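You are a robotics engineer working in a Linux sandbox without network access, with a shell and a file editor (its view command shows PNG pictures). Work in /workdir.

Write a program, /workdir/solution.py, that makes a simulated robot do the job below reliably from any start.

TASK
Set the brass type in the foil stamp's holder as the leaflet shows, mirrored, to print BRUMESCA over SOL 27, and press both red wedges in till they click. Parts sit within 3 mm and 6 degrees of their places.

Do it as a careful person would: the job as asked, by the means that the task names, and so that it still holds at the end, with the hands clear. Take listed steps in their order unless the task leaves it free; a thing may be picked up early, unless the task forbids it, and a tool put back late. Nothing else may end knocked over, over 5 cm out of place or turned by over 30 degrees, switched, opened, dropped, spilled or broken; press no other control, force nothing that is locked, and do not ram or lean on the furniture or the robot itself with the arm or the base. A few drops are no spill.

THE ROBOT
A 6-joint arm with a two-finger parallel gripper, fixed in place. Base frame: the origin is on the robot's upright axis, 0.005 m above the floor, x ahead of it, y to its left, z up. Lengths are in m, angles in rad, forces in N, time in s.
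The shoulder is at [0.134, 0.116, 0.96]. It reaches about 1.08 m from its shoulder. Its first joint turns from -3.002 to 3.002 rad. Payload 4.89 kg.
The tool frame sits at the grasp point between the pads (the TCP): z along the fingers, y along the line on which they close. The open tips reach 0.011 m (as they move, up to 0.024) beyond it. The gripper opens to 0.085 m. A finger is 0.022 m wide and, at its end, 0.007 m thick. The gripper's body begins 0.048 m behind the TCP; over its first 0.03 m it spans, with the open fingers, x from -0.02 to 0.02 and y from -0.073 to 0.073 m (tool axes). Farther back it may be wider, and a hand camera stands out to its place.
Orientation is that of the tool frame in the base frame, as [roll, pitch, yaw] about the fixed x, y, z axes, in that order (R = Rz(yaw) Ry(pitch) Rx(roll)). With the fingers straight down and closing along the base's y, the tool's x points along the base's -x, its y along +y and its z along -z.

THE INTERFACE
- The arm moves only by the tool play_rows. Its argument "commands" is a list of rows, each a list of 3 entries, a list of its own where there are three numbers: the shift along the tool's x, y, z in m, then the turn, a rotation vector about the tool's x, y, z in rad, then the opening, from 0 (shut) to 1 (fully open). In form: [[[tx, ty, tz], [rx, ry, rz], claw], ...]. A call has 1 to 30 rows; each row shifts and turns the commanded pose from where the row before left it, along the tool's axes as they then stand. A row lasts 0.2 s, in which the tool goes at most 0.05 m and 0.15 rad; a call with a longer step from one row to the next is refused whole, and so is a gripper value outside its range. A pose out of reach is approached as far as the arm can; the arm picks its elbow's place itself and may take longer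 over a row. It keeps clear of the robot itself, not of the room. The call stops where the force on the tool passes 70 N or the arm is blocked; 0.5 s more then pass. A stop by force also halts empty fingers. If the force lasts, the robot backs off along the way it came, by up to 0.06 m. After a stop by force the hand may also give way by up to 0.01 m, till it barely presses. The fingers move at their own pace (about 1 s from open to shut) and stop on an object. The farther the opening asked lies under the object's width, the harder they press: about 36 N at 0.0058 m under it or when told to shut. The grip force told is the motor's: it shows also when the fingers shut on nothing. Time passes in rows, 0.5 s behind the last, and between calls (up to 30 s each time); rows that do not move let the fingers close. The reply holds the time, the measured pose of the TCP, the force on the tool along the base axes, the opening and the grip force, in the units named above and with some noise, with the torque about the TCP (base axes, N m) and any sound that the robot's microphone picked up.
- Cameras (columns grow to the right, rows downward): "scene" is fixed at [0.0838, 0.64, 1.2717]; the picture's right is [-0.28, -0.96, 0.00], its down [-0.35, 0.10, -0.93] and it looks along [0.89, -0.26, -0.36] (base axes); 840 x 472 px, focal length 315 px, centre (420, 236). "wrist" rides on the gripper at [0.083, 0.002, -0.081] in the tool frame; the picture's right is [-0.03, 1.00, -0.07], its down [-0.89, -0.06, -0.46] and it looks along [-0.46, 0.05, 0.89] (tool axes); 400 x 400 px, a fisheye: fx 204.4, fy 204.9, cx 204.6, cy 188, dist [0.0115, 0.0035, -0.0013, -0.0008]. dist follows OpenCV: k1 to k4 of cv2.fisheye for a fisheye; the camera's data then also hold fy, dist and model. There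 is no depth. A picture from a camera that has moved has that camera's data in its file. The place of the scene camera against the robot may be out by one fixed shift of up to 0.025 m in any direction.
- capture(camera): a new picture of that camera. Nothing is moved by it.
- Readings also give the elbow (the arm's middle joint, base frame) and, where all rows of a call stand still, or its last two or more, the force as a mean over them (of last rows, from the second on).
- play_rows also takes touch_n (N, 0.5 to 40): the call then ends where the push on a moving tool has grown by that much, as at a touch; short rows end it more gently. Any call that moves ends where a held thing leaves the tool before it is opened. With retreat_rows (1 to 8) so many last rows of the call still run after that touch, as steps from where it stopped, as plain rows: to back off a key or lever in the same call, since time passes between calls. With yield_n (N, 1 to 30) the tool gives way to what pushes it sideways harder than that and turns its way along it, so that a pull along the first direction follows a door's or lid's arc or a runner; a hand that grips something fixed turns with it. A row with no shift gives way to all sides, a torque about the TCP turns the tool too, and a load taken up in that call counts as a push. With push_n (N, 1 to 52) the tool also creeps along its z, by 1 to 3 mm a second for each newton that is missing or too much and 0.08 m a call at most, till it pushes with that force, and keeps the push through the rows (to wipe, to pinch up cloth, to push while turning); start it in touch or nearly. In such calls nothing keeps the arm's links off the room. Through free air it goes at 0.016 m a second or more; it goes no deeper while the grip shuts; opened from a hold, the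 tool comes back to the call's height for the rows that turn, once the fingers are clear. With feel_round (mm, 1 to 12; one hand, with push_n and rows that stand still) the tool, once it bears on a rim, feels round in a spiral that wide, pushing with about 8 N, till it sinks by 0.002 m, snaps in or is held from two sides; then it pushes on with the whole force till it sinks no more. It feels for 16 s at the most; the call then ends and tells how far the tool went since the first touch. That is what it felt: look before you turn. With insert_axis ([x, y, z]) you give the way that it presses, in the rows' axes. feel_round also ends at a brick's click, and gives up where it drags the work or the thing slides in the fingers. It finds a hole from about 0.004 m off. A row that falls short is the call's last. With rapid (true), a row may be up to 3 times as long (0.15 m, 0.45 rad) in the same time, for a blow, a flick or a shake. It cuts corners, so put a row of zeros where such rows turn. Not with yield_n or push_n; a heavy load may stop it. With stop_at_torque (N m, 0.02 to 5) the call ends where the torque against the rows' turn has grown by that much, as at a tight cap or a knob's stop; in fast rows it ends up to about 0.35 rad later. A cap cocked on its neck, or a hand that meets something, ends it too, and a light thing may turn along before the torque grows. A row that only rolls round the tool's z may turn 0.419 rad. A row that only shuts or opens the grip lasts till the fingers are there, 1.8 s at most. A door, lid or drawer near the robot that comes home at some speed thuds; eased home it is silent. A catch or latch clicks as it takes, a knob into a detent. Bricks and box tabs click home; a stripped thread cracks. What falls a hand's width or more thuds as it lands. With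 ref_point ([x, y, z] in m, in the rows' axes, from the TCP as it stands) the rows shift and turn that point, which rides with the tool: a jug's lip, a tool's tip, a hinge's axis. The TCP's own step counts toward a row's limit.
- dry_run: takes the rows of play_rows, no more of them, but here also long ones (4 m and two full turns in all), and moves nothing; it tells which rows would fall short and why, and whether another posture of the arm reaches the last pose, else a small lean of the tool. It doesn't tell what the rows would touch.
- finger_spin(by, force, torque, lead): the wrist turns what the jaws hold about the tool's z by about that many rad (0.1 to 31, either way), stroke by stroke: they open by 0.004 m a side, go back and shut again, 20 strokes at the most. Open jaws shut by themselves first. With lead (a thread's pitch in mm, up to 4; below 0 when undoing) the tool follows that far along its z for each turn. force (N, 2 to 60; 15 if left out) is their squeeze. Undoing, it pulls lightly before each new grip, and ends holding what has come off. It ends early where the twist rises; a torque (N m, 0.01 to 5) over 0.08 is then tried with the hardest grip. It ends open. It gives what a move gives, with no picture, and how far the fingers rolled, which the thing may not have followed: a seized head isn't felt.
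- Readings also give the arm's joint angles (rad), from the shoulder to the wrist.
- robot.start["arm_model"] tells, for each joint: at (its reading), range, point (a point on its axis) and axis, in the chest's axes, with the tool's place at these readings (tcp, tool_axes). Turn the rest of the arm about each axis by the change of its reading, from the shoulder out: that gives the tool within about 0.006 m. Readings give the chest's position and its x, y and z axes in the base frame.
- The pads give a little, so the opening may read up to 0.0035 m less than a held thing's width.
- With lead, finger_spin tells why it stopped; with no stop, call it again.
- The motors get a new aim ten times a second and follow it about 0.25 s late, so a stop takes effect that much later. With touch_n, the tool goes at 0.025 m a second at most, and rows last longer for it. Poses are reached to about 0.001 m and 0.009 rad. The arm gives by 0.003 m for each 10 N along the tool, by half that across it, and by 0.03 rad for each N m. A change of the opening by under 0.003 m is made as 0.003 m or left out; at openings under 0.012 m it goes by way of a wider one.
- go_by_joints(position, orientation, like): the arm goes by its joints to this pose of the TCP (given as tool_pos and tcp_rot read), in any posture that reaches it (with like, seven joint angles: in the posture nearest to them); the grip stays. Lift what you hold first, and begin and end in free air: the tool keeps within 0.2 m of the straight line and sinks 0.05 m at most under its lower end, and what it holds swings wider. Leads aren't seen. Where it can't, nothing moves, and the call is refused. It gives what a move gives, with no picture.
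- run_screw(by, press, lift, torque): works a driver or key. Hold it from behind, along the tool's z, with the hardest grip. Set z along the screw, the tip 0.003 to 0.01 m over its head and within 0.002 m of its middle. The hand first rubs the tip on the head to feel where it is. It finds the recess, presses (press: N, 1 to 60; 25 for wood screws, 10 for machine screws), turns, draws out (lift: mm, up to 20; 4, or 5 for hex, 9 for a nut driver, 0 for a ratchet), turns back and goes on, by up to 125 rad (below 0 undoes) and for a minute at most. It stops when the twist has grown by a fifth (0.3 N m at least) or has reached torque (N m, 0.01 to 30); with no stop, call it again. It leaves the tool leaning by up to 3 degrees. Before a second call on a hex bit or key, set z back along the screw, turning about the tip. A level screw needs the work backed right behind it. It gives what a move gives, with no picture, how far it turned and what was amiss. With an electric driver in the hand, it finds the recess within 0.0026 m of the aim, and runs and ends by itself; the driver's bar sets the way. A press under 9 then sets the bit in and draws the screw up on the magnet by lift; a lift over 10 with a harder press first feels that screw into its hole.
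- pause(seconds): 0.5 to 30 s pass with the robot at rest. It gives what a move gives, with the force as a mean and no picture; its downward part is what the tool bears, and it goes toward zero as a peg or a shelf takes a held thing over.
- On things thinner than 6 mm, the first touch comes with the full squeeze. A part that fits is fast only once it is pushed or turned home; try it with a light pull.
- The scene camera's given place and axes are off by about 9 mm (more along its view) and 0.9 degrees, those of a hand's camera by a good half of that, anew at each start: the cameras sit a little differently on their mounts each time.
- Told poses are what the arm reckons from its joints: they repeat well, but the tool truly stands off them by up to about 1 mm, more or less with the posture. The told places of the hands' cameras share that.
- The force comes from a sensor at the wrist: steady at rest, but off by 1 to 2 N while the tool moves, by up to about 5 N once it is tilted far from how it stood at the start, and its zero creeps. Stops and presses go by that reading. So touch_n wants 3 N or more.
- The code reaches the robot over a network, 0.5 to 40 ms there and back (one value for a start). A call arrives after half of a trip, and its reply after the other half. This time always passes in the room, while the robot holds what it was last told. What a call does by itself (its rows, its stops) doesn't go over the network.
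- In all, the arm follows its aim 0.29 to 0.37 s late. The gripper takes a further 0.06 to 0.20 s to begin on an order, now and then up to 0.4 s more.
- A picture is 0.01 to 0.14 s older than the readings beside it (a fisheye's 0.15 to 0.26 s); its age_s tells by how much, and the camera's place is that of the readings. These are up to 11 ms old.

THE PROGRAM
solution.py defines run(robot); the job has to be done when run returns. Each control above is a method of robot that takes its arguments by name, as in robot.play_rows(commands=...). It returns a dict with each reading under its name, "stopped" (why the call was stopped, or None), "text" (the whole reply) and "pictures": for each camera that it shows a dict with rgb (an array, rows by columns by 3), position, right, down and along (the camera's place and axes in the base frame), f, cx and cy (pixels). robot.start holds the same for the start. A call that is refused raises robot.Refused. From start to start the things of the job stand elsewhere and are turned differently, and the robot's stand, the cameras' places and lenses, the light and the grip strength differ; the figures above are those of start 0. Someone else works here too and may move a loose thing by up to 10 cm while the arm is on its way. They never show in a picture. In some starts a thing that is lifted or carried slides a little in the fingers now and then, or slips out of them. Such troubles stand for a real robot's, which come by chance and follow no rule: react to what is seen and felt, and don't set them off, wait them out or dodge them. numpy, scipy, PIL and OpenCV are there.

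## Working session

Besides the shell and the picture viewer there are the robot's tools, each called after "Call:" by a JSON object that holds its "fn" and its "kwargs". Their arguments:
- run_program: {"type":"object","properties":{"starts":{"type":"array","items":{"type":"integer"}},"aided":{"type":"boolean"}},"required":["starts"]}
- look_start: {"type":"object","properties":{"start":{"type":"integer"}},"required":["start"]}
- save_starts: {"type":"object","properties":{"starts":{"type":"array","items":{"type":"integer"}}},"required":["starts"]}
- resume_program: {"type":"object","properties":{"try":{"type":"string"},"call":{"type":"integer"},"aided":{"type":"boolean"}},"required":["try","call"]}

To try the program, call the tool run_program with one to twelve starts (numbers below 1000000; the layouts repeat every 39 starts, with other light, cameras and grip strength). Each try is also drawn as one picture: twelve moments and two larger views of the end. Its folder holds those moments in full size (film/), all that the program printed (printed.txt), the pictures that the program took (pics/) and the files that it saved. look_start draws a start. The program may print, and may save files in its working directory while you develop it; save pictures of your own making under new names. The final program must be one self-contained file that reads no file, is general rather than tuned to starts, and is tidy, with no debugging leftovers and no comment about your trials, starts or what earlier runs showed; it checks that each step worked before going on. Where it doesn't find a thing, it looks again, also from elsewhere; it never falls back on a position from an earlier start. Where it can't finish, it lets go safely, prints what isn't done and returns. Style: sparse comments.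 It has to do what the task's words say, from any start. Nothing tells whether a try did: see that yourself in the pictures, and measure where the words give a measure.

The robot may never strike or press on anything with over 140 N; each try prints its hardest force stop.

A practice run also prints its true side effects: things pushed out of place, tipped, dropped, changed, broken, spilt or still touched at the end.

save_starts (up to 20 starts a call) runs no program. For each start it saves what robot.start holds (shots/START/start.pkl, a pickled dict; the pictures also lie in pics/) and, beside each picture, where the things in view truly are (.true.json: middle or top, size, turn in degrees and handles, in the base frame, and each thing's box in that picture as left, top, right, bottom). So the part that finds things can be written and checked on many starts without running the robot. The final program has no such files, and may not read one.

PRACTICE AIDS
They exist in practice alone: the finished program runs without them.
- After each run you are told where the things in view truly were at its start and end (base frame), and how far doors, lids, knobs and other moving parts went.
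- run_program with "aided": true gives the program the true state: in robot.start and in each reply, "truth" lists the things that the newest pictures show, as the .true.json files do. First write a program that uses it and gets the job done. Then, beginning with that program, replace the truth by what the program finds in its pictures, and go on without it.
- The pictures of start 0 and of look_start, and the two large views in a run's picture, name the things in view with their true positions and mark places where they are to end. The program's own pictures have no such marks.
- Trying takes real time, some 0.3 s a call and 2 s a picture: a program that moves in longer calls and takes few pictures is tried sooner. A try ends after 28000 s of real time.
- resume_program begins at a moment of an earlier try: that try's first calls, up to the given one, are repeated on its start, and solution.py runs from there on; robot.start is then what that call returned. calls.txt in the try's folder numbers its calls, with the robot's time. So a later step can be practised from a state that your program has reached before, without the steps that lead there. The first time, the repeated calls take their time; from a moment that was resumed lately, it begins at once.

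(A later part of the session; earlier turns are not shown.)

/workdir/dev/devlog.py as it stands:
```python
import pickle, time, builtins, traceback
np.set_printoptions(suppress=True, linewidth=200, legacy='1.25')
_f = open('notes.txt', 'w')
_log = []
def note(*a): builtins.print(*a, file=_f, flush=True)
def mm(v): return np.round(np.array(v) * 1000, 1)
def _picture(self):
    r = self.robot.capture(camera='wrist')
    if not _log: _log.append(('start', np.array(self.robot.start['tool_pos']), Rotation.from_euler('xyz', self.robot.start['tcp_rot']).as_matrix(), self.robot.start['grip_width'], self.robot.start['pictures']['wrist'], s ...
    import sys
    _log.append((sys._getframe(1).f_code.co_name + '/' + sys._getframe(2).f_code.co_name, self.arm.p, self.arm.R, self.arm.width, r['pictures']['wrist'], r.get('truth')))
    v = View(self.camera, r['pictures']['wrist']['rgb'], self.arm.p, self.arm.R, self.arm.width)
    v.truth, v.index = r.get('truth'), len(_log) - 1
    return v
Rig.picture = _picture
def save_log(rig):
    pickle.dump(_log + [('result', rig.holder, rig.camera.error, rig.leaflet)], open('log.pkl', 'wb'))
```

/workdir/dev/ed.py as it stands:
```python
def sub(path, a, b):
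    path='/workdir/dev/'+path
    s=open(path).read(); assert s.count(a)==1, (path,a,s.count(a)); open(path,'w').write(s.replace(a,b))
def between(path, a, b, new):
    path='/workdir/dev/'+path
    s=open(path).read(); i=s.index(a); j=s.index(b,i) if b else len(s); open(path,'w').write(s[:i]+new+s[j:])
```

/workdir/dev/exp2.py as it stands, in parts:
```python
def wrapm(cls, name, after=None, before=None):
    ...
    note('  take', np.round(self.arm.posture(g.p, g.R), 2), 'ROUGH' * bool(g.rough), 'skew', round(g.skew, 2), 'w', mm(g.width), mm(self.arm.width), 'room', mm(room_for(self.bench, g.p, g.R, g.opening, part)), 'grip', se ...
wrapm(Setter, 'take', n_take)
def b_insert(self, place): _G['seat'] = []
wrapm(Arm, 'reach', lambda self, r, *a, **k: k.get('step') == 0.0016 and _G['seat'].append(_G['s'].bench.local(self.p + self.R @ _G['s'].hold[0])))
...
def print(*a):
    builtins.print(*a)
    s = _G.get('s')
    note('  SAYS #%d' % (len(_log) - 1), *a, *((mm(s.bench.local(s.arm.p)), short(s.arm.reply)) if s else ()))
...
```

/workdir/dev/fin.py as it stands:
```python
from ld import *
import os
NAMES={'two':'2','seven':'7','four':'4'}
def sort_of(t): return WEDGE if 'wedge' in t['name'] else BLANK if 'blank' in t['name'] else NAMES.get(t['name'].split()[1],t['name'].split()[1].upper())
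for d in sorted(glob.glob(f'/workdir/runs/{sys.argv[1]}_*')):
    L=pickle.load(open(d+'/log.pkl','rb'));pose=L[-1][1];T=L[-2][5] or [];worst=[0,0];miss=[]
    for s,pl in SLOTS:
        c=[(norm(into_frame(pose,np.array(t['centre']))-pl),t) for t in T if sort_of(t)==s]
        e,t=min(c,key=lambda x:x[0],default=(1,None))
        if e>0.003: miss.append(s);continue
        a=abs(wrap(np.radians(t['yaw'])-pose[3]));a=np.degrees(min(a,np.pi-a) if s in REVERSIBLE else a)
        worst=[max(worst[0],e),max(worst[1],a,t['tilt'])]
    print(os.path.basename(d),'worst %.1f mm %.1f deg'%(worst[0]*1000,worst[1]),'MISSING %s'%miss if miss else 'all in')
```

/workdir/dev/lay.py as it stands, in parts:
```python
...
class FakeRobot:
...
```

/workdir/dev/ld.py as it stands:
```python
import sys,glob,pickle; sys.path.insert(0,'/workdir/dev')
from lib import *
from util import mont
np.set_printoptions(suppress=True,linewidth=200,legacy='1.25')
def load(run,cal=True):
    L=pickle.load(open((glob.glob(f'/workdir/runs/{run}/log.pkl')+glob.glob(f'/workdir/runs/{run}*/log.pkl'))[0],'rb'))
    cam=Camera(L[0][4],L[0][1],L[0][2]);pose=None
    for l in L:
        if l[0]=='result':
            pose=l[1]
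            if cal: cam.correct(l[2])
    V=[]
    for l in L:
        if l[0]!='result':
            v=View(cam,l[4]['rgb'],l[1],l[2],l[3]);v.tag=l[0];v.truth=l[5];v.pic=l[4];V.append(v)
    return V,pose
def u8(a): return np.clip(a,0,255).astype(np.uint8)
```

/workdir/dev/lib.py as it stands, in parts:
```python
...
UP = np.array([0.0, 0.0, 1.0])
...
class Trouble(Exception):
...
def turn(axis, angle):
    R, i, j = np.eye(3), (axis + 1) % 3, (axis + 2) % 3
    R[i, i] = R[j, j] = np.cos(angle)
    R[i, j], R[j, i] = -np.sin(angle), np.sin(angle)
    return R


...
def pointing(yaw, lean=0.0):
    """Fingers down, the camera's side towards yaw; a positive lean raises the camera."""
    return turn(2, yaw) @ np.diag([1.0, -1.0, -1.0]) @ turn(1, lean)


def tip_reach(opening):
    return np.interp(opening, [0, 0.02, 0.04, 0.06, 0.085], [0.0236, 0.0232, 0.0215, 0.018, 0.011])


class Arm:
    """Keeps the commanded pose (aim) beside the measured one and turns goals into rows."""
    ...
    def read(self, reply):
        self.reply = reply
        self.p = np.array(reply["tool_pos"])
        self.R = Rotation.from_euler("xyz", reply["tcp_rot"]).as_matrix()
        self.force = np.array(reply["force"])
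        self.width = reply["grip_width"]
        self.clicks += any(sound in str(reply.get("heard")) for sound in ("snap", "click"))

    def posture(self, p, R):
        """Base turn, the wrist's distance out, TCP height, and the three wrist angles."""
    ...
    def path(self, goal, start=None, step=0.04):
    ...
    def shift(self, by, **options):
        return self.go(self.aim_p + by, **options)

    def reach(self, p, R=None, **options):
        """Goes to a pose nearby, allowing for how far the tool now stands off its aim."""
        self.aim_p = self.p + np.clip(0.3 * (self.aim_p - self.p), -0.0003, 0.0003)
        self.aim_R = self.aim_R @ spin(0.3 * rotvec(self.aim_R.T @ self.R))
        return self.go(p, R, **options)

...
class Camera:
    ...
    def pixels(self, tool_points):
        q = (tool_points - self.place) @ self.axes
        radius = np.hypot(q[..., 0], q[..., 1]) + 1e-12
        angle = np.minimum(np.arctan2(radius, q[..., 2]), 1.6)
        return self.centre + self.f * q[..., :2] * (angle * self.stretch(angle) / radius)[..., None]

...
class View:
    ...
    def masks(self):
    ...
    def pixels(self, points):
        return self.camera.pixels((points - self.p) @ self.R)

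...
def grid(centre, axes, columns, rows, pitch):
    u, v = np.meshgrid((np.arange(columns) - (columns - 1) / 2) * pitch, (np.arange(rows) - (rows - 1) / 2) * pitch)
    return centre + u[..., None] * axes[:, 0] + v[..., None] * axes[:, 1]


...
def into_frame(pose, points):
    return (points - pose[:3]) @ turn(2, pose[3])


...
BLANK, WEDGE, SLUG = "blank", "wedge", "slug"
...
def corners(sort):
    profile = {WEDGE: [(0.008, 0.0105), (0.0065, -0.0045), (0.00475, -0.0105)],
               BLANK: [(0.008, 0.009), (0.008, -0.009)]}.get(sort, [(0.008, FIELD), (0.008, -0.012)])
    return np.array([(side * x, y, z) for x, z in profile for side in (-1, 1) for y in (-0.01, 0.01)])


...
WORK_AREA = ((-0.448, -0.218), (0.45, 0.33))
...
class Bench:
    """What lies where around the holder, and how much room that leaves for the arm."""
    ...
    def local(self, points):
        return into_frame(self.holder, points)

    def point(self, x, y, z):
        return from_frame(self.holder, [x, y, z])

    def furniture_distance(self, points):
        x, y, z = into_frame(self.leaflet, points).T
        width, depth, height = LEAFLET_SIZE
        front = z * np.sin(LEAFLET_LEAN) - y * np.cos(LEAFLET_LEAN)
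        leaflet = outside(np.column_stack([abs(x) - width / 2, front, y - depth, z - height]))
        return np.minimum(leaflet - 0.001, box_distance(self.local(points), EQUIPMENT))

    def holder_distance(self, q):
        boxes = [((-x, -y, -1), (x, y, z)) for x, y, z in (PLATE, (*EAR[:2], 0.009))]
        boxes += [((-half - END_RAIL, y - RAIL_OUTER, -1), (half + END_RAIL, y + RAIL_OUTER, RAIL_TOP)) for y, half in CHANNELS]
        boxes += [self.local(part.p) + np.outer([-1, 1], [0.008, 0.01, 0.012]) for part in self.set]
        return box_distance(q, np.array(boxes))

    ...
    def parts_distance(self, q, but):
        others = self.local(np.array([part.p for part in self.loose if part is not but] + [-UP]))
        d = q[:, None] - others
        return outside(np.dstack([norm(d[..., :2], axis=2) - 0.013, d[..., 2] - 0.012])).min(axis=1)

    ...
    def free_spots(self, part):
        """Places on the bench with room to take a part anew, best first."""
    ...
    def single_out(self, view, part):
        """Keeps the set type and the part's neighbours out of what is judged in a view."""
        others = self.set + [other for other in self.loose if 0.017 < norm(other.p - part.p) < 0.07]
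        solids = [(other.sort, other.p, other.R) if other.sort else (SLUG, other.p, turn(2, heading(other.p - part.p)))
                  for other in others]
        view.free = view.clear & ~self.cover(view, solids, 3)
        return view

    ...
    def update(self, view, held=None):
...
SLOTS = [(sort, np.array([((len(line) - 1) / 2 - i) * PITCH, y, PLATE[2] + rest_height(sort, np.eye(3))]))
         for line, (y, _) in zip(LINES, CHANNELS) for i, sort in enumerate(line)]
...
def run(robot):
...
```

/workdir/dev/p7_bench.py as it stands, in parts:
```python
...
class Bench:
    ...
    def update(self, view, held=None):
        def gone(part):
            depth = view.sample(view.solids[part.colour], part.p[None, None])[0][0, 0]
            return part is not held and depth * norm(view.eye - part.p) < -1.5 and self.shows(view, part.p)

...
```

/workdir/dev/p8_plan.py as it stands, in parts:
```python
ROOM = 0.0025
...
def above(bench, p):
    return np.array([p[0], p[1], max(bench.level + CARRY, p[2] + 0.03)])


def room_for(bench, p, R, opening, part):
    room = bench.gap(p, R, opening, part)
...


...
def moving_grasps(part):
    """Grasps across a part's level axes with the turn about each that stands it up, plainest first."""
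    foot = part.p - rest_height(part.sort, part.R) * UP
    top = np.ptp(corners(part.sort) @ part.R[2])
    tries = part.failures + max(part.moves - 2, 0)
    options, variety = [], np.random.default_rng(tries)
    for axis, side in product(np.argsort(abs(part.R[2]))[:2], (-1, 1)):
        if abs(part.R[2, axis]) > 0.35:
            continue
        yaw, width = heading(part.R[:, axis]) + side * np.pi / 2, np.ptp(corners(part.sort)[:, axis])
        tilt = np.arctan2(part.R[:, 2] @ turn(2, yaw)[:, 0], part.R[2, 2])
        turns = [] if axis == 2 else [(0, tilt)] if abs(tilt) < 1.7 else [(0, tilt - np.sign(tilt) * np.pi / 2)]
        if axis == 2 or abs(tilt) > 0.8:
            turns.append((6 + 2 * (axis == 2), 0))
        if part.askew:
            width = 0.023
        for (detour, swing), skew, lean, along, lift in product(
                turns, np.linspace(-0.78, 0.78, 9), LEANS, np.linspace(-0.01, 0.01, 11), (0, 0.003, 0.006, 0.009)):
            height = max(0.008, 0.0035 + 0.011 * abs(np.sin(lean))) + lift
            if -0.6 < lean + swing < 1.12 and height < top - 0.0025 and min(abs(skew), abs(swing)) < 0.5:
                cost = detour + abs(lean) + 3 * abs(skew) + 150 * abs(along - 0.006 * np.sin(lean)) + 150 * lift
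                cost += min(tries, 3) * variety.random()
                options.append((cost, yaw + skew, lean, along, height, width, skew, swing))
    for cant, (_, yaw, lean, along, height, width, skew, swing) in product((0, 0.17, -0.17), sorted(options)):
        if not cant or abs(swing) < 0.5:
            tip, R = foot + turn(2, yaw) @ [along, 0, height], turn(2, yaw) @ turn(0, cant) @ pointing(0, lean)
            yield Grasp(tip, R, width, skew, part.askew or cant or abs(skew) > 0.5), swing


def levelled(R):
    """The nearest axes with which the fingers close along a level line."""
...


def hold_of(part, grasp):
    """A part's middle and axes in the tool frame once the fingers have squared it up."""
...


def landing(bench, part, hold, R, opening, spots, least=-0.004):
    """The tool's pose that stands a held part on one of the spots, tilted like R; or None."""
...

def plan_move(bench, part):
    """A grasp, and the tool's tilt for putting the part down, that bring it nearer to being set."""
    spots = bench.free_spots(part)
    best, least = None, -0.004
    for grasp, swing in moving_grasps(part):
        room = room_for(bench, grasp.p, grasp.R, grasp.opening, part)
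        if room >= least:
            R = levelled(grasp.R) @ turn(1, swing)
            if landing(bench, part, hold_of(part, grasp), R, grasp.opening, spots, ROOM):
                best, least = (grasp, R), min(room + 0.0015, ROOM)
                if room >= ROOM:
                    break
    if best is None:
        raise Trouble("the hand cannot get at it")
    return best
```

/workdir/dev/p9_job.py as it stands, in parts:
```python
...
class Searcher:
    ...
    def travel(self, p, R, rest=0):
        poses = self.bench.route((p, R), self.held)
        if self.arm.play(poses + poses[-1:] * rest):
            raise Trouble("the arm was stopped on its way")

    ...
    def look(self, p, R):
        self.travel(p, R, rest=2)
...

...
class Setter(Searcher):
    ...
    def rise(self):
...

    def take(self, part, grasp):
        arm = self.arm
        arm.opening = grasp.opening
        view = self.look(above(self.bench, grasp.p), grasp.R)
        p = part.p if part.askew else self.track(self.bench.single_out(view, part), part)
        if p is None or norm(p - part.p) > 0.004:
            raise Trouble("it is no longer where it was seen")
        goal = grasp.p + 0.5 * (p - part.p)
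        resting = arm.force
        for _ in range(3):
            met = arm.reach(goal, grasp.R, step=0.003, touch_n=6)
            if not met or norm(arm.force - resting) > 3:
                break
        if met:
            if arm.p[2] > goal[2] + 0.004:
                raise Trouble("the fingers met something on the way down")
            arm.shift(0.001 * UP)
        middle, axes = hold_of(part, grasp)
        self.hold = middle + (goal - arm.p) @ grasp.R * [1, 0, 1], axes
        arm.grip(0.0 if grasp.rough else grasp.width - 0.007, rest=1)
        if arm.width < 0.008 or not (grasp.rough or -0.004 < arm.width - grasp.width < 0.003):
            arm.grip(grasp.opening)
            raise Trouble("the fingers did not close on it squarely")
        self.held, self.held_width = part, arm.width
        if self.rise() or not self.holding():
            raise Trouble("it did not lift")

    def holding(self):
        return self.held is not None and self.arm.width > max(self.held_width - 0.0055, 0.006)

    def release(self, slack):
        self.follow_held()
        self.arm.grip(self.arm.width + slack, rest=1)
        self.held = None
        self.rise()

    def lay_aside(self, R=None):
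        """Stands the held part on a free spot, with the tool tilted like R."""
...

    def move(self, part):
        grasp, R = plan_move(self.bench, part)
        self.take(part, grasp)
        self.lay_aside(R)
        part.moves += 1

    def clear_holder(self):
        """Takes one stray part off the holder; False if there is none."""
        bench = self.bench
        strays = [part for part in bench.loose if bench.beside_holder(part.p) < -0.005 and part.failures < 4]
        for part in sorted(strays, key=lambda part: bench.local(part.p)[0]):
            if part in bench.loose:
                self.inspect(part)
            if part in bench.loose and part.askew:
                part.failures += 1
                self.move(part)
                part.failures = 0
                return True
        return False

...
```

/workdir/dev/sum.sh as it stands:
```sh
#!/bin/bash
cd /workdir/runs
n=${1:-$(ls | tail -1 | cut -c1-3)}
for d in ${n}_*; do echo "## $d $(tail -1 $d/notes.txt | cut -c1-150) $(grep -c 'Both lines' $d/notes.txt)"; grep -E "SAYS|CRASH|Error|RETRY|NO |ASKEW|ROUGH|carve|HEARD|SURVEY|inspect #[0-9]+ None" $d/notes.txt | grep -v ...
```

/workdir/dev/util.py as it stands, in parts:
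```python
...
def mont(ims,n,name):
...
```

```bash
cd /workdir && ./py - <<'E'
from ed import *
sub('p8_plan.py','''            if -0.6 < lean + swing < 1.12 and height < top - 0.0025 and min(abs(skew), abs(swing)) < 0.5:
''','''            covered = abs(along - 0.009 * np.sin(lean)) < 0.0101 * np.cos(0.8 * lean) - 0.006 * abs(skew)
            if covered and -0.6 < lean + swing < 1.12 and height < top - 0.0025 and min(abs(skew), abs(swing)) < 0.5:
''')
between('p8_plan.py','def plan_move(',None,'''def plan_move(bench, part, least):
    """A grasp, and the tool's tilt for putting the part down, that bring it nearer to being set; or None."""
    spots, best = bench.free_spots(part), None
    for grasp, swing in moving_grasps(part):
        room = room_for(bench, grasp.p, grasp.R, grasp.opening, part)
        if room >= least:
            R = levelled(grasp.R) @ turn(1, swing)
            if landing(bench, part, hold_of(part, grasp), R, grasp.opening, spots, ROOM):
                best, least = (grasp, R), min(room + 0.0015, ROOM)
                if room >= ROOM:
                    break
    return best


def plan_drag(bench, part):
    """The tool's pose with the shut fingertips on top of a part, and the way to draw it into the open; or None."""
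    ways = []
    for angle in np.arange(16) * np.pi / 8:
        track = np.linspace(part.p, part.p + 0.06 * turn(2, angle)[:, 0], 13)
        q = bench.local(track)
        room = np.min([bench.furniture_distance(track), bench.holder_distance(q), bench.parts_distance(q, part),
                       (q[:, :2] - WORK_AREA[0]).min(axis=1)], axis=0)
        if room.min() > min(room[0] - 0.001, 0.018):
            ways.append((norm(q[-1, :2] - [0, -0.1]) - min(room[-1], 0.06), track[-1] - track[0]))
    top = part.p + (corners(part.sort) @ part.R[2]).max() * UP
    tips = grid(tip_reach(0) * UP, np.diag([22, 14, 0]), 2, 2, 0.001).reshape(-1, 3)
    for (_, way), lean, roll, yaw in product(sorted(ways, key=lambda way: way[0])[:4], (0, 0.4, -0.4, 0.8),
                                             (0, np.pi / 2, -np.pi / 2), np.arange(32) * np.pi / 16):
        R = pointing(yaw, lean) @ turn(2, roll)
        p = top - R @ tips[tips @ R[2] < (tips @ R[2]).min() + 1e-4].mean(axis=0)
        if all(room_for(bench, p + t * way, R, 0.0, part) >= 2 * ROOM for t in (0, 0.5, 1)):
            return p, R, way
    return None
''')
between('p9_job.py','    def move(self, part):','    def clear_holder(','''    def drag(self, part, p, R, way):
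        """Draws a part over the bench under the fingertips."""
        arm = self.arm
        arm.opening = 0.0
        self.sight(part, p, R)
        if arm.reach(p - 0.006 * UP, R, step=0.002, touch_n=4) and arm.p[2] < p[2] + 0.005:
            arm.shift(-0.002 * UP, rest=2)
            arm.shift(way, step=0.003, touch_n=12)
            part.p = part.p + (arm.p - p) * [1, 1, 0]
        self.rise()

    def move(self, part):
        """Stands a part up or takes it to a free spot; one that is hard to grasp is drawn out first."""
        plan = plan_move(self.bench, part, ROOM)
        awkward = plan is None or plan[0].rough or part.failures > 2
        pull = plan_drag(self.bench, part) if awkward and not part.askew and part.moves % 3 < 2 else None
        if pull:
            self.drag(part, *pull)
        else:
            plan = plan or plan_move(self.bench, part, -0.004)
            if plan is None:
                part.moves += 1
                raise Trouble("the hand cannot get at it")
            self.take(part, plan[0])
            self.lay_aside(plan[1])
        part.moves += 1

''')
sub('p9_job.py','''    def take(self, part, grasp):
        arm = self.arm
        arm.opening = grasp.opening
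        view = self.look(above(self.bench, grasp.p), grasp.R)
        p = part.p if part.askew else self.track(self.bench.single_out(view, part), part)
        if p is None or norm(p - part.p) > 0.004:
            raise Trouble("it is no longer where it was seen")
        goal = grasp.p + 0.5 * (p - part.p)
''','''    def sight(self, part, p, R):
        """Goes above a pose and checks that the part is still there; returns how far off it seems."""
        view = self.look(above(self.bench, p), R)
        middle = part.p if part.askew else self.track(self.bench.single_out(view, part), part)
        if middle is None or norm(middle - part.p) > 0.004:
            raise Trouble("it is no longer where it was seen")
        return middle - part.p

    def take(self, part, grasp):
        arm = self.arm
        arm.opening = grasp.opening
        goal = grasp.p + 0.5 * self.sight(part, grasp.p, grasp.R)
''')
sub('p9_job.py','''            raise Trouble("the arm was stopped on its way")''','''            raise Trouble("it has slipped out of the fingers" if self.held and not self.holding() else "the arm was stopped")

    def holding(self):
        return self.held is not None and self.arm.width > max(self.held_width - 0.0055, 0.006)''')
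sub('p9_job.py','''    def holding(self):
        return self.held is not None and self.arm.width > max(self.held_width - 0.0055, 0.006)

    def release''','''    def release''')
sub('exp2.py',"wrapm(Setter, 'take', n_take)","wrapm(Setter, 'take', n_take)\nwrapm(Setter, 'drag', lambda self, r, part, p, R, way: note('  DRAG', np.round(self.arm.posture(p, R), 2), mm(way @ self.bench.axes), mm(self.bench.local(part.p))))")
sub('sum.sh','ROUGH|','ROUGH|DRAG|')
E
dev/build.sh dev/devlog.py dev/exp2.py
```

```text
(no output)
```

Call:
{"fn": "run_program", "kwargs": {"starts": [9,14,22,23], "aided": true}}

```text
start 9: the program ran to its end; ended at 948 s after 533 calls; force stops 0; side effects: none; picture: runs/022_start9/film.png
truly, at the start (base frame, m): letter b slug middle [0.58, 0.474, 0.75], turned 4.0 degrees; letter r slug middle [0.111, 0.575, 0.75], turned 24.0 degrees; letter u slug middle [0.479, 0.485, 0.75], turned 114.0 degrees; letter m slug middle [0.17, 0.732, 0.75], turned -8.0 degrees; letter e slug middle [0.614, 0.441, 0.75], turned 166.0 degrees; letter s slug middle [0.518, 0.386, 0.75], turned 91.0 degrees; letter c slug middle [0.273, 0.614, 0.75], turned 69.0 degrees; letter a slug middle [0.514, 0.444, 0.75], turned 104.0 degrees; letter s slug middle [0.796, 0.417, 0.75], turned 127.0 degrees; letter o slug middle [0.491, 0.662, 0.75], turned 83.0 degrees; letter l slug middle [0.443, 0.448, 0.75], turned -19.0 degrees; blank slug middle [0.368, 0.522, 0.747], turned -15.0 degrees; figure two slug middle [0.69, 0.404, 0.75], turned 105.0 degrees; figure seven slug middle [0.656, 0.436, 0.75], turned -97.0 degrees; locking wedge middle [0.359, 0.444, 0.746], turned 46.0 degrees; letter p slug middle [0.26, 0.528, 0.75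], turned 74.0 degrees
truly, at the end (base frame, m): letter b slug middle [0.567, 0.581, 0.762], turned -7.0 degrees; letter r slug middle [0.552, 0.584, 0.762], turned -7.0 degrees; letter u slug middle [0.535, 0.585, 0.762], turned -7.0 degrees; letter m slug middle [0.52, 0.588, 0.762], turned -7.0 degrees; letter e slug middle [0.504, 0.589, 0.762], turned -7.0 degrees; letter s slug middle [0.486, 0.591, 0.762], turned 173.0 degrees; letter c slug middle [0.47, 0.593, 0.762], turned -7.0 degrees; letter a slug middle [0.454, 0.595, 0.762], turned -7.0 degrees; letter s slug middle [0.545, 0.53, 0.762], turned 173.0 degrees; letter o slug middle [0.529, 0.532, 0.762], turned 173.0 degrees; letter l slug middle [0.513, 0.534, 0.762], turned -7.0 degrees; blank slug middle [0.497, 0.536, 0.759], turned -7.0 degrees; figure two slug middle [0.48, 0.538, 0.762], turned -7.0 degrees; figure seven slug middle [0.464, 0.539, 0.762], turned -7.0 degrees; locking wedge middle [0.438, 0.597, 0.76], turned 173.0 degrees; locking wedge middle [0.448, 0.541, 0.76], turned -7.0 degrees
C: it has slipped out of the fingers
S: it does not go into the channel
L: it did not lift
7: it did not lift
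Both lines are set and locked.

start 14: the program ran to its end; ended at 983 s after 536 calls; force stops 0; side effects: none; picture: runs/022_start14/film.png
truly, at the start (base frame, m): letter b slug middle [0.587, -0.342, 0.747], turned 21.0 degrees; letter r slug middle [0.737, -0.321, 0.747], turned 19.0 degrees; letter u slug middle [0.639, -0.062, 0.747], turned -112.0 degrees; letter m slug middle [0.712, -0.002, 0.747], turned 108.0 degrees; letter e slug middle [0.514, -0.231, 0.747], turned -76.0 degrees; letter s slug middle [0.556, -0.471, 0.747], turned -130.0 degrees; letter c slug middle [0.531, 0.011, 0.747], turned 52.0 degrees; letter a slug middle [0.505, -0.188, 0.747], turned -32.0 degrees; letter s slug middle [0.583, 0.121, 0.747], turned -150.0 degrees; letter o slug middle [0.816, -0.561, 0.747], turned 76.0 degrees; letter l slug middle [0.622, -0.549, 0.747], turned 50.0 degrees; blank slug middle [0.505, -0.055, 0.744], turned -150.0 degrees; figure two slug middle [0.58, -0.097, 0.747], turned 94.0 degrees; figure seven slug middle [0.615, -0.183, 0.747], turned 156.0 degrees; locking wedge middle [0.69, -0.392, 0.743], turned -29.0 degrees; locking wedge middle [0.586, 0.017, 0.743], turned -52.0 degrees
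truly, at the end (base frame, m): letter b slug middle [0.719, -0.274, 0.759], turned -83.0 degrees; letter r slug middle [0.718, -0.258, 0.759], turned -83.0 degrees; letter u slug middle [0.715, -0.241, 0.759], turned -82.0 degrees; letter m slug middle [0.714, -0.225, 0.759], turned -82.0 degrees; letter e slug middle [0.712, -0.209, 0.759], turned -83.0 degrees; letter s slug middle [0.664, -0.264, 0.759], turned 97.0 degrees; letter c slug middle [0.708, -0.176, 0.759], turned -83.0 degrees; letter a slug middle [0.706, -0.16, 0.759], turned -83.0 degrees; letter s slug middle [0.709, -0.193, 0.759], turned -82.0 degrees; letter o slug middle [0.662, -0.248, 0.759], turned -82.0 degrees; letter l slug middle [0.66, -0.232, 0.759], turned -82.0 degrees; blank slug middle [0.658, -0.216, 0.756], turned -82.0 degrees; figure two slug middle [0.656, -0.2, 0.759], turned -82.0 degrees; figure seven slug middle [0.653, -0.184, 0.759], turned -82.0 degrees; locking wedge middle [0.703, -0.144, 0.758], turned -83.0 degrees; locking wedge middle [0.652, -0.167, 0.758], turned 97.0 degrees
Both lines are set and locked.

start 22: the program ran to its end; ended at 695 s after 385 calls; force stops 0; side effects: none; picture: runs/022_start22/film.png
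truly, at the start (base frame, m): letter b slug middle [0.208, 0.436, 0.742], turned 169.0 degrees; letter r slug middle [0.383, 0.453, 0.742], turned -171.0 degrees; letter u slug middle [0.504, 0.599, 0.742], turned -142.0 degrees; letter m slug middle [0.481, 0.662, 0.742], turned -22.0 degrees; letter e slug middle [0.437, 0.556, 0.742], turned 153.0 degrees; letter s slug middle [0.047, 0.503, 0.742], turned 173.0 degrees; letter c slug middle [0.567, 0.519, 0.742], turned -7.0 degrees; letter a slug middle [0.027, 0.634, 0.742], turned 90.0 degrees; letter s slug middle [0.398, 0.686, 0.742], turned 70.0 degrees; letter o slug middle [0.162, 0.59, 0.742], turned 50.0 degrees; letter l slug middle [0.624, 0.736, 0.742], turned -150.0 degrees; blank slug middle [0.299, 0.68, 0.74], turned -128.0 degrees; figure two slug middle [0.46, 0.471, 0.742], turned -38.0 degrees; figure seven slug middle [0.114, 0.598, 0.742], turned 65.0 degrees; locking wedge middle [0.247, 0.48, 0.739], turned 55.0 degrees; locking wedge middle [0.18, 0.497, 0.739], turned 68.0 degrees
truly, at the end (base frame, m): letter b slug middle [0.392, 0.629, 0.754], turned -2.0 degrees; letter r slug middle [0.376, 0.63, 0.754], turned -2.0 degrees; letter u slug middle [0.36, 0.631, 0.754], turned -2.0 degrees; letter m slug middle [0.344, 0.631, 0.754], turned -3.0 degrees; letter e slug middle [0.328, 0.632, 0.754], turned -3.0 degrees; letter s slug middle [0.374, 0.575, 0.754], turned -2.0 degrees; letter c slug middle [0.295, 0.633, 0.754], turned -3.0 degrees; letter a slug middle [0.278, 0.634, 0.754], turned -2.0 degrees; letter s slug middle [0.312, 0.633, 0.754], turned 178.0 degrees; letter o slug middle [0.358, 0.577, 0.754], turned 178.0 degrees; letter l slug middle [0.342, 0.577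, 0.754], turned -3.0 degrees; blank slug middle [0.326, 0.577, 0.752], turned -2.0 degrees; figure two slug middle [0.308, 0.579, 0.754], turned -3.0 degrees; figure seven slug middle [0.292, 0.579, 0.754], turned -3.0 degrees; locking wedge middle [0.262, 0.634, 0.753], turned 178.0 degrees; locking wedge middle [0.276, 0.58, 0.753], turned 177.0 degrees
Both lines are set and locked.

start 23: the program ran to its end; ended at 733 s after 415 calls; force stops 0; side effects: none; picture: runs/022_start23/film.png
truly, at the start (base frame, m): letter b slug middle [0.861, 0.293, 0.748], turned 112.0 degrees; letter r slug middle [0.665, 0.203, 0.748], turned -165.0 degrees; letter u slug middle [0.811, 0.347, 0.748], turned -33.0 degrees; letter m slug middle [0.497, 0.554, 0.748], turned -116.0 degrees; letter e slug middle [0.915, 0.19, 0.748], turned 83.0 degrees; letter s slug middle [0.61, 0.387, 0.748], turned 102.0 degrees; letter c slug middle [0.962, 0.215, 0.748], turned 16.0 degrees; letter a slug middle [0.73, 0.203, 0.748], turned 24.0 degrees; letter s slug middle [0.899, 0.074, 0.748], turned -66.0 degrees; letter o slug middle [0.556, 0.386, 0.748], turned 77.0 degrees; letter l slug middle [0.985, 0.078, 0.748], turned 0.0 degrees; blank slug middle [0.864, 0.115, 0.745], turned 158.0 degrees; figure two slug middle [0.689, 0.429, 0.748], turned 91.0 degrees; figure seven slug middle [0.603, 0.261, 0.748], turned 146.0 degrees; locking wedge middle [1.046, 0.136, 0.744], turned 114.0 degrees; locking wedge middle [0.601, 0.524, 0.744], turned 83.0 degrees
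truly, at the end (base frame, m): letter b slug middle [0.823, 0.262, 0.76], turned -41.0 degrees; letter r slug middle [0.811, 0.273, 0.76], turned -41.0 degrees; letter u slug middle [0.799, 0.283, 0.76], turned -41.0 degrees; letter m slug middle [0.786, 0.294, 0.76], turned -41.0 degrees; letter e slug middle [0.773, 0.305, 0.76], turned -41.0 degrees; letter s slug middle [0.776, 0.232, 0.76], turned 139.0 degrees; letter c slug middle [0.749, 0.326, 0.76], turned -41.0 degrees; letter a slug middle [0.737, 0.337, 0.76], turned -41.0 degrees; letter s slug middle [0.761, 0.315, 0.76], turned 140.0 degrees; letter o slug middle [0.763, 0.242, 0.76], turned 139.0 degrees; letter l slug middle [0.751, 0.253, 0.76], turned -41.0 degrees; blank slug middle [0.739, 0.263, 0.757], turned -41.0 degrees; figure two slug middle [0.726, 0.274, 0.76], turned -41.0 degrees; figure seven slug middle [0.714, 0.284, 0.76], turned -41.0 degrees; locking wedge middle [0.701, 0.295, 0.759], turned -40.0 degrees; locking wedge middle [0.724, 0.347, 0.759], turned -41.0 degrees
Both lines are set and locked.
```

```bash
cd /workdir; dev/sum.sh 022 14 150; ./py dev/fin.py 022
```

```text
## 022_start14 END 983.2 159 63 1
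  DRAG [-0.87  0.38  0.78  0.19  0.35 -1.06] [ 8.  59.5  0. ] [ -39.7 -117.2   12. ]
  inspect #53 None  [ -39.7 -117.2   12. ] [0. 0. 1.] [] 15
  SURVEY #63 (0.04, 0.19) 13
  take [-0.67  0.38  0.77 -0.    0.   -2.06] ROUGH skew 0.78 w 20.0 28.3 room 3.0 grip 38.8
## 022_start22 END 694.7 105 40 1
## 022_start23 END 732.9 112 42 1
## 022_start9 END 948.4 148 57 1
  SAYS #42 C: it has slipped out of the fingers [-231.9   18.1   84.8] 250.4 f[0.5, 1.1, 0.3] w0.0084 stopped in row 1: the held thing left the tool; 
  insert #79 seat [[-3.9, -0.2, 3.6], [-3.8, 0.5, 3.5], [-3.9, -0.2, 3.3], [-5.4, -0.1, 3.5], [-5.3, 0.5, 3.3], [-6.3, -0.3, 3.2]] RETRY
  SAYS #79 S: it does not go into the channel [ 36.  -27.4  51.1] 487.7 f[1.2, 4.2, 1.2] w0.0199 stopped in row 8: the force on the tool changed by as
  SAYS #90 L: it did not lift [ -47.3 -120.3   84.9] 575.2 f[-0.4, 1.3, 0.0] w0.0129 stopped in row 4: the held thing left the tool; the commanded pos
  SAYS #112 7: it did not lift [132.7 -84.8  84. ] 705.7 f[0.7, 0.9, 0.5] w0.0137 stopped in row 4: the held thing left the tool; the commanded pose i
  DRAG [ 0.54  0.78  0.78 -0.6   0.56  2.23] [  7.2 -59.6   0. ] [257.9 149.2   6.9]
022_start14 worst 2.1 mm 0.7 deg all in
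022_start22 worst 2.1 mm 0.6 deg all in
022_start23 worst 1.3 mm 0.6 deg all in
022_start9 worst 1.6 mm 0.1 deg all in
```

```bash
cd /workdir && cat > /tmp/a.py <<'E'
from ld import *
import os
NAMES={'two':'2','seven':'7','four':'4'}
def sort_of(t): return WEDGE if 'wedge' in t['name'] else BLANK if 'blank' in t['name'] else NAMES.get(t['name'].split()[1],t['name'].split()[1].upper())
E=[]
for d in sorted(glob.glob('/workdir/runs/022_*')+glob.glob('/workdir/runs/017_*')):
    if not os.path.exists(d+'/log.pkl') or 'Both' not in open(d+'/printed.txt').read(): continue
    L=pickle.load(open(d+'/log.pkl','rb'));pose=L[-1][1];T=L[-2][5]
    e=np.array([min([into_frame(pose,np.array(t['centre']))-pl for t in T if sort_of(t)==s],key=norm) for s,pl in SLOTS])*1000
    E.append(e);print(d[-11:],e[:,0].round(1))
E=np.array(E);print(E.mean(0).T.round(1));print(E.std(0).T.round(1))
E
./py /tmp/a.py; grep -B6 -A14 DRAG runs/022_start14/notes.txt | cut -c1-160
```

```text
017_start18 [-0.6 -0.4 -0.2 -0.   0.2  0.4  0.6 -0.3 -0.1  1.   1.2  1.4  1.6  0.8  1.   0.2]
017_start19 [ 0.1 -0.1  0.3  0.7  0.2  0.6  0.4  0.2 -0.2  0.6  1.   1.4  1.2 -0.6 -0.  -0.4]
017_start20 [ 0.7  0.4  0.4  0.1  0.8  0.5  0.2  0.9 -0.2  1.1  0.8  1.5  1.2  1.2  0.9  0.6]
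017_start21 [-0.1  0.1  0.2  0.4 -0.4 -0.2 -0.   0.2 -0.6  0.2  0.4  0.6  0.8 -0.1  0.2  0.3]
/017_start4 [ 0.3  0.9  0.8  0.8  1.4  1.3  0.5 -0.4 -0.4 -0.   0.6  1.2  1.1  1.   0.9  0.1]
022_start14 [ 1.2  1.4  0.4  0.6  0.7  0.6 -0.2 -0.1 -0.2  0.2  0.2  0.3  0.4  0.5  0.4 -0.4]
022_start22 [0.9 1.  1.2 1.4 1.6 1.8 1.  0.2 0.4 1.3 1.5 1.7 1.9 0.  0.2 0.4]
022_start23 [ 0.6  0.5  1.1  0.3 -0.6  0.  -0.1 -0.1 -0.3  0.6  0.4  0.3  0.9  0.1  0.7 -0.2]
/022_start9 [ 0.3  1.2  0.5  1.4  1.6 -0.3 -0.2 -0.2 -0.1  0.8  0.9  1.   1.   0.1  0.3  0.4]
[[ 0.4  0.6  0.5  0.6  0.6  0.5  0.2  0.  -0.2  0.7  0.8  1.1  1.1  0.3  0.5  0.1]
 [-0.2  0.3  0.1 -0.  -0.2 -0.2 -0.1  0.1 -0.3  0.   0.  -0.  -0.2 -0.1 -0.2 -0.2]
 [-0.4 -0.4 -0.4 -0.4 -0.4 -0.4 -0.4 -0.4 -0.5 -0.4 -0.4 -0.4 -0.3 -0.4 -0.4 -0.5]]
[[0.5 0.6 0.4 0.5 0.8 0.6 0.4 0.3 0.3 0.4 0.4 0.5 0.4 0.5 0.3 0.3]
 [0.8 0.4 0.7 0.4 0.5 0.6 0.4 0.6 0.4 0.5 0.5 0.6 0.3 0.6 0.6 0.5]
 [0.4 0.4 0.4 0.4 0.4 0.4 0.4 0.4 0.6 0.4 0.4 0.4 0.5 0.4 0.4 0.6]]
  inspect #41 C  [-242.1 -122.4   12. ] [0. 0. 1.] [('letter c slug', [0.2, 0.6, 0.9], 0)] 13
    track #42 [ 0.5 -1.  -0. ]
  take [-0.28  0.35  0.77 -0.    0.    1.2 ]  skew 0.0 w 20.0 19.9 room 13.4 grip 23.8
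  insert #43 seat [[-4.9, 0.7, 0.1]] 
== 7 A 271.4
  inspect #45 A  [ -47.5 -175.5   12. ] [0. 0. 1.] [('letter a slug', [-0.5, -0.3, 0.9], 0)] 12
  DRAG [-0.87  0.38  0.78  0.19  0.35 -1.06] [ 8.  59.5  0. ] [ -39.7 -117.2   12. ]
== 7 A 289.9
  inspect #53 None  [ -39.7 -117.2   12. ] [0. 0. 1.] [] 15
  inspect #54 4  [234.5  -5.4  12. ] [0. 0. 1.] [] 15
  inspect #57 blank  [-179.5 -157.7    9. ] [0. 0. 1.] [('blank slug', [-0.5, -0.1, 0.9], 0)] 15
  SURVEY #63 (0.04, 0.19) 13
  inspect #68 slug  [ -37.  -158.2    8. ] [-1.  0.  0.] [('letter a slug', [1.1, 0.6, 0.9], 90)] 13
  take [-0.67  0.38  0.77 -0.    0.   -2.06] ROUGH skew 0.78 w 20.0 28.3 room 3.0 grip 38.8
== 7 A 381.1
  inspect #75 slug  [  13.4 -105.2    8. ] [-1.  0.  0.] [('letter a slug', [-0.6, -0.3, 0.9], 90)] 13
  take [-0.48  0.42  0.77 -0.25 -0.42 -1.02]  skew 0.0 w 20.0 19.9 room 4.3 grip 23.5
== 7 A 418.6
  inspect #78 A  [  11.9 -104.5   12. ] [0. 0. 1.] [('letter a slug', [-0.2, 0.2, 0.9], 0)] 13
  take [-0.67  0.46  0.77 -0.    0.    1.49]  skew 0.0 w 20.0 19.9 room 13.4 grip 23.1
  insert #80 seat [[-4.9, 1.0, -0.1]] 
```

```bash
cd /workdir && cat >> dev/lay.py <<'E'
def replay(run,first,last):
    V,pose=load(run);L=pickle.load(open(glob.glob(f'/workdir/runs/{run}/log.pkl')[0],'rb'))
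    n=int(run.split('start')[1])%39
    b=Bench(Arm(FakeRobot(n)),pose,L[-1][3])
    for v in V[first:last+1]: b.update(v)
    return V,b
E
cat > /tmp/a.py <<'E'
from lay import *
V,b=replay('022_start14',5,45)
c=b.point(-0.0475,-0.1755,0.012)
for p in b.loose:
    if norm(p.p-c)<0.08: print(p.colour,(b.local(p.p)*1000).round(),V.index(p.view))
ims=[]
for i in (44,45,46,47):
    im=cv2.resize(u8(V[i].rgb),None,fx=2,fy=2)
    cv2.drawContours(im,cv2.findContours(V[i].masks['brass'],0,1)[0],-1,(0,255,0))
    for p in b.loose: cv2.circle(im,tuple(np.int32(V[i].pixels(p.p)*2)),3,(0,0,255),-1)
    ims.append(cv2.resize(im,(600,600),interpolation=cv2.INTER_AREA))
mont(ims,2,'a')
E
./py /tmp/a.py
```

```text
brass [ -47. -176.   12.] 45
brass [ -26. -175.   12.] 17
```

View /workdir/view/a.png

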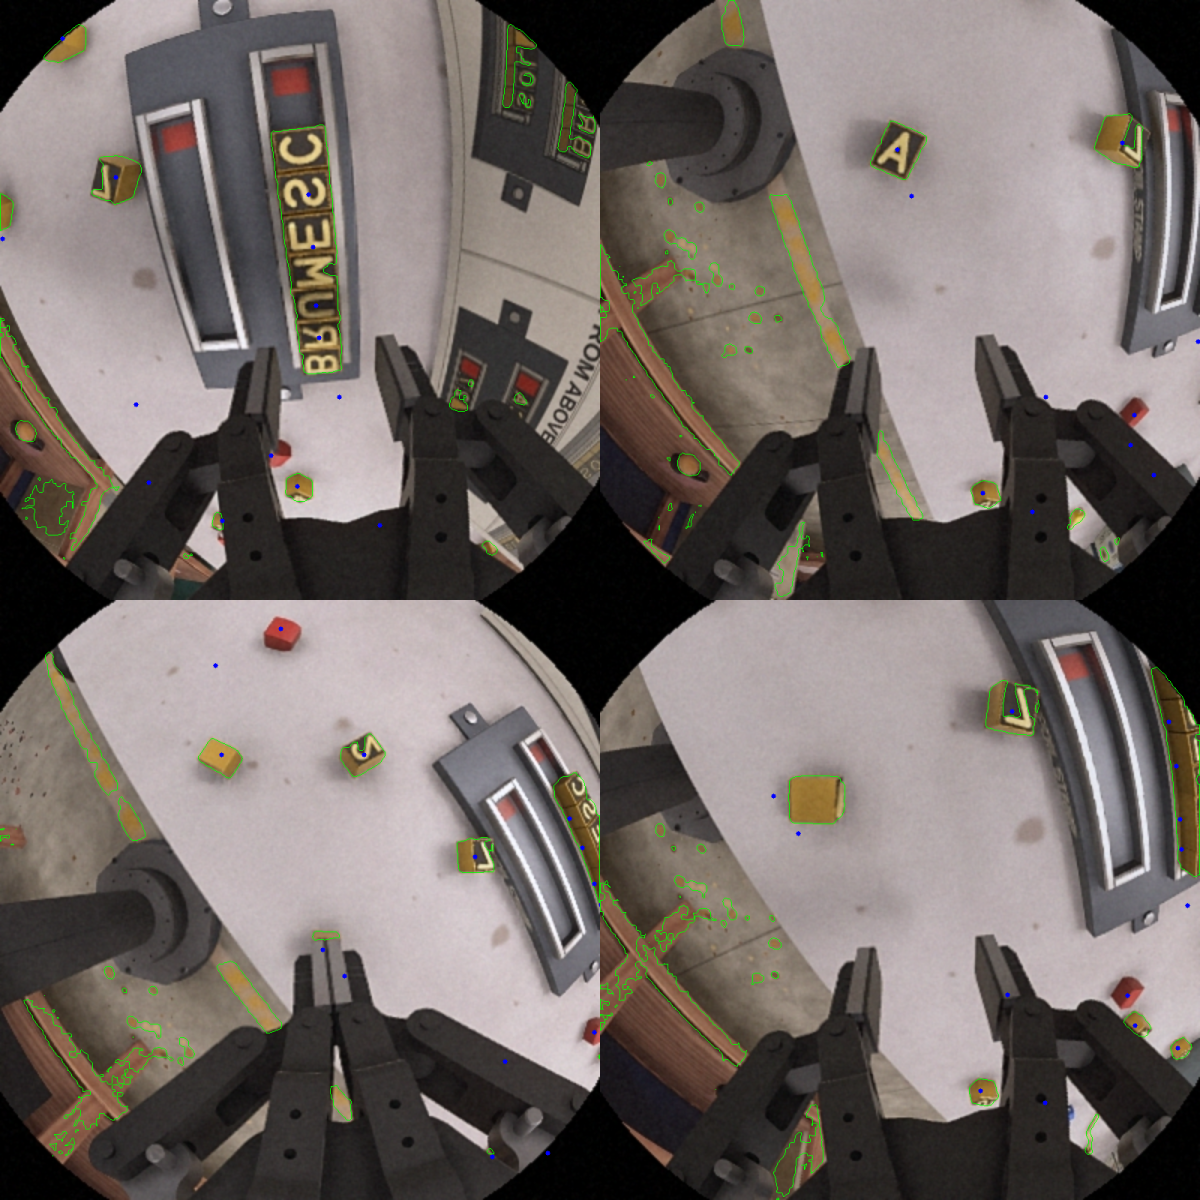

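```bash
cd /workdir && ./py - <<'E'
from ed import *
sub('p7_bench.py','depth * norm(view.eye - part.p) < -1.5 and','depth * norm(view.eye - part.p) < -0.6 and')
sub('p9_job.py','''        awkward = plan is None or plan[0].rough or part.failures > 2
''','''        awkward = plan is None or part.failures > 2
''')
sub('p8_plan.py','''        p = top - R @ tips[''','''        p = top - 0.06 * way - R @ tips[''')
E
dev/build.sh dev/devlog.py dev/exp2.py; rm -rf runs/008_*/pics runs/014_*/pics
```

```text
(no output)
```

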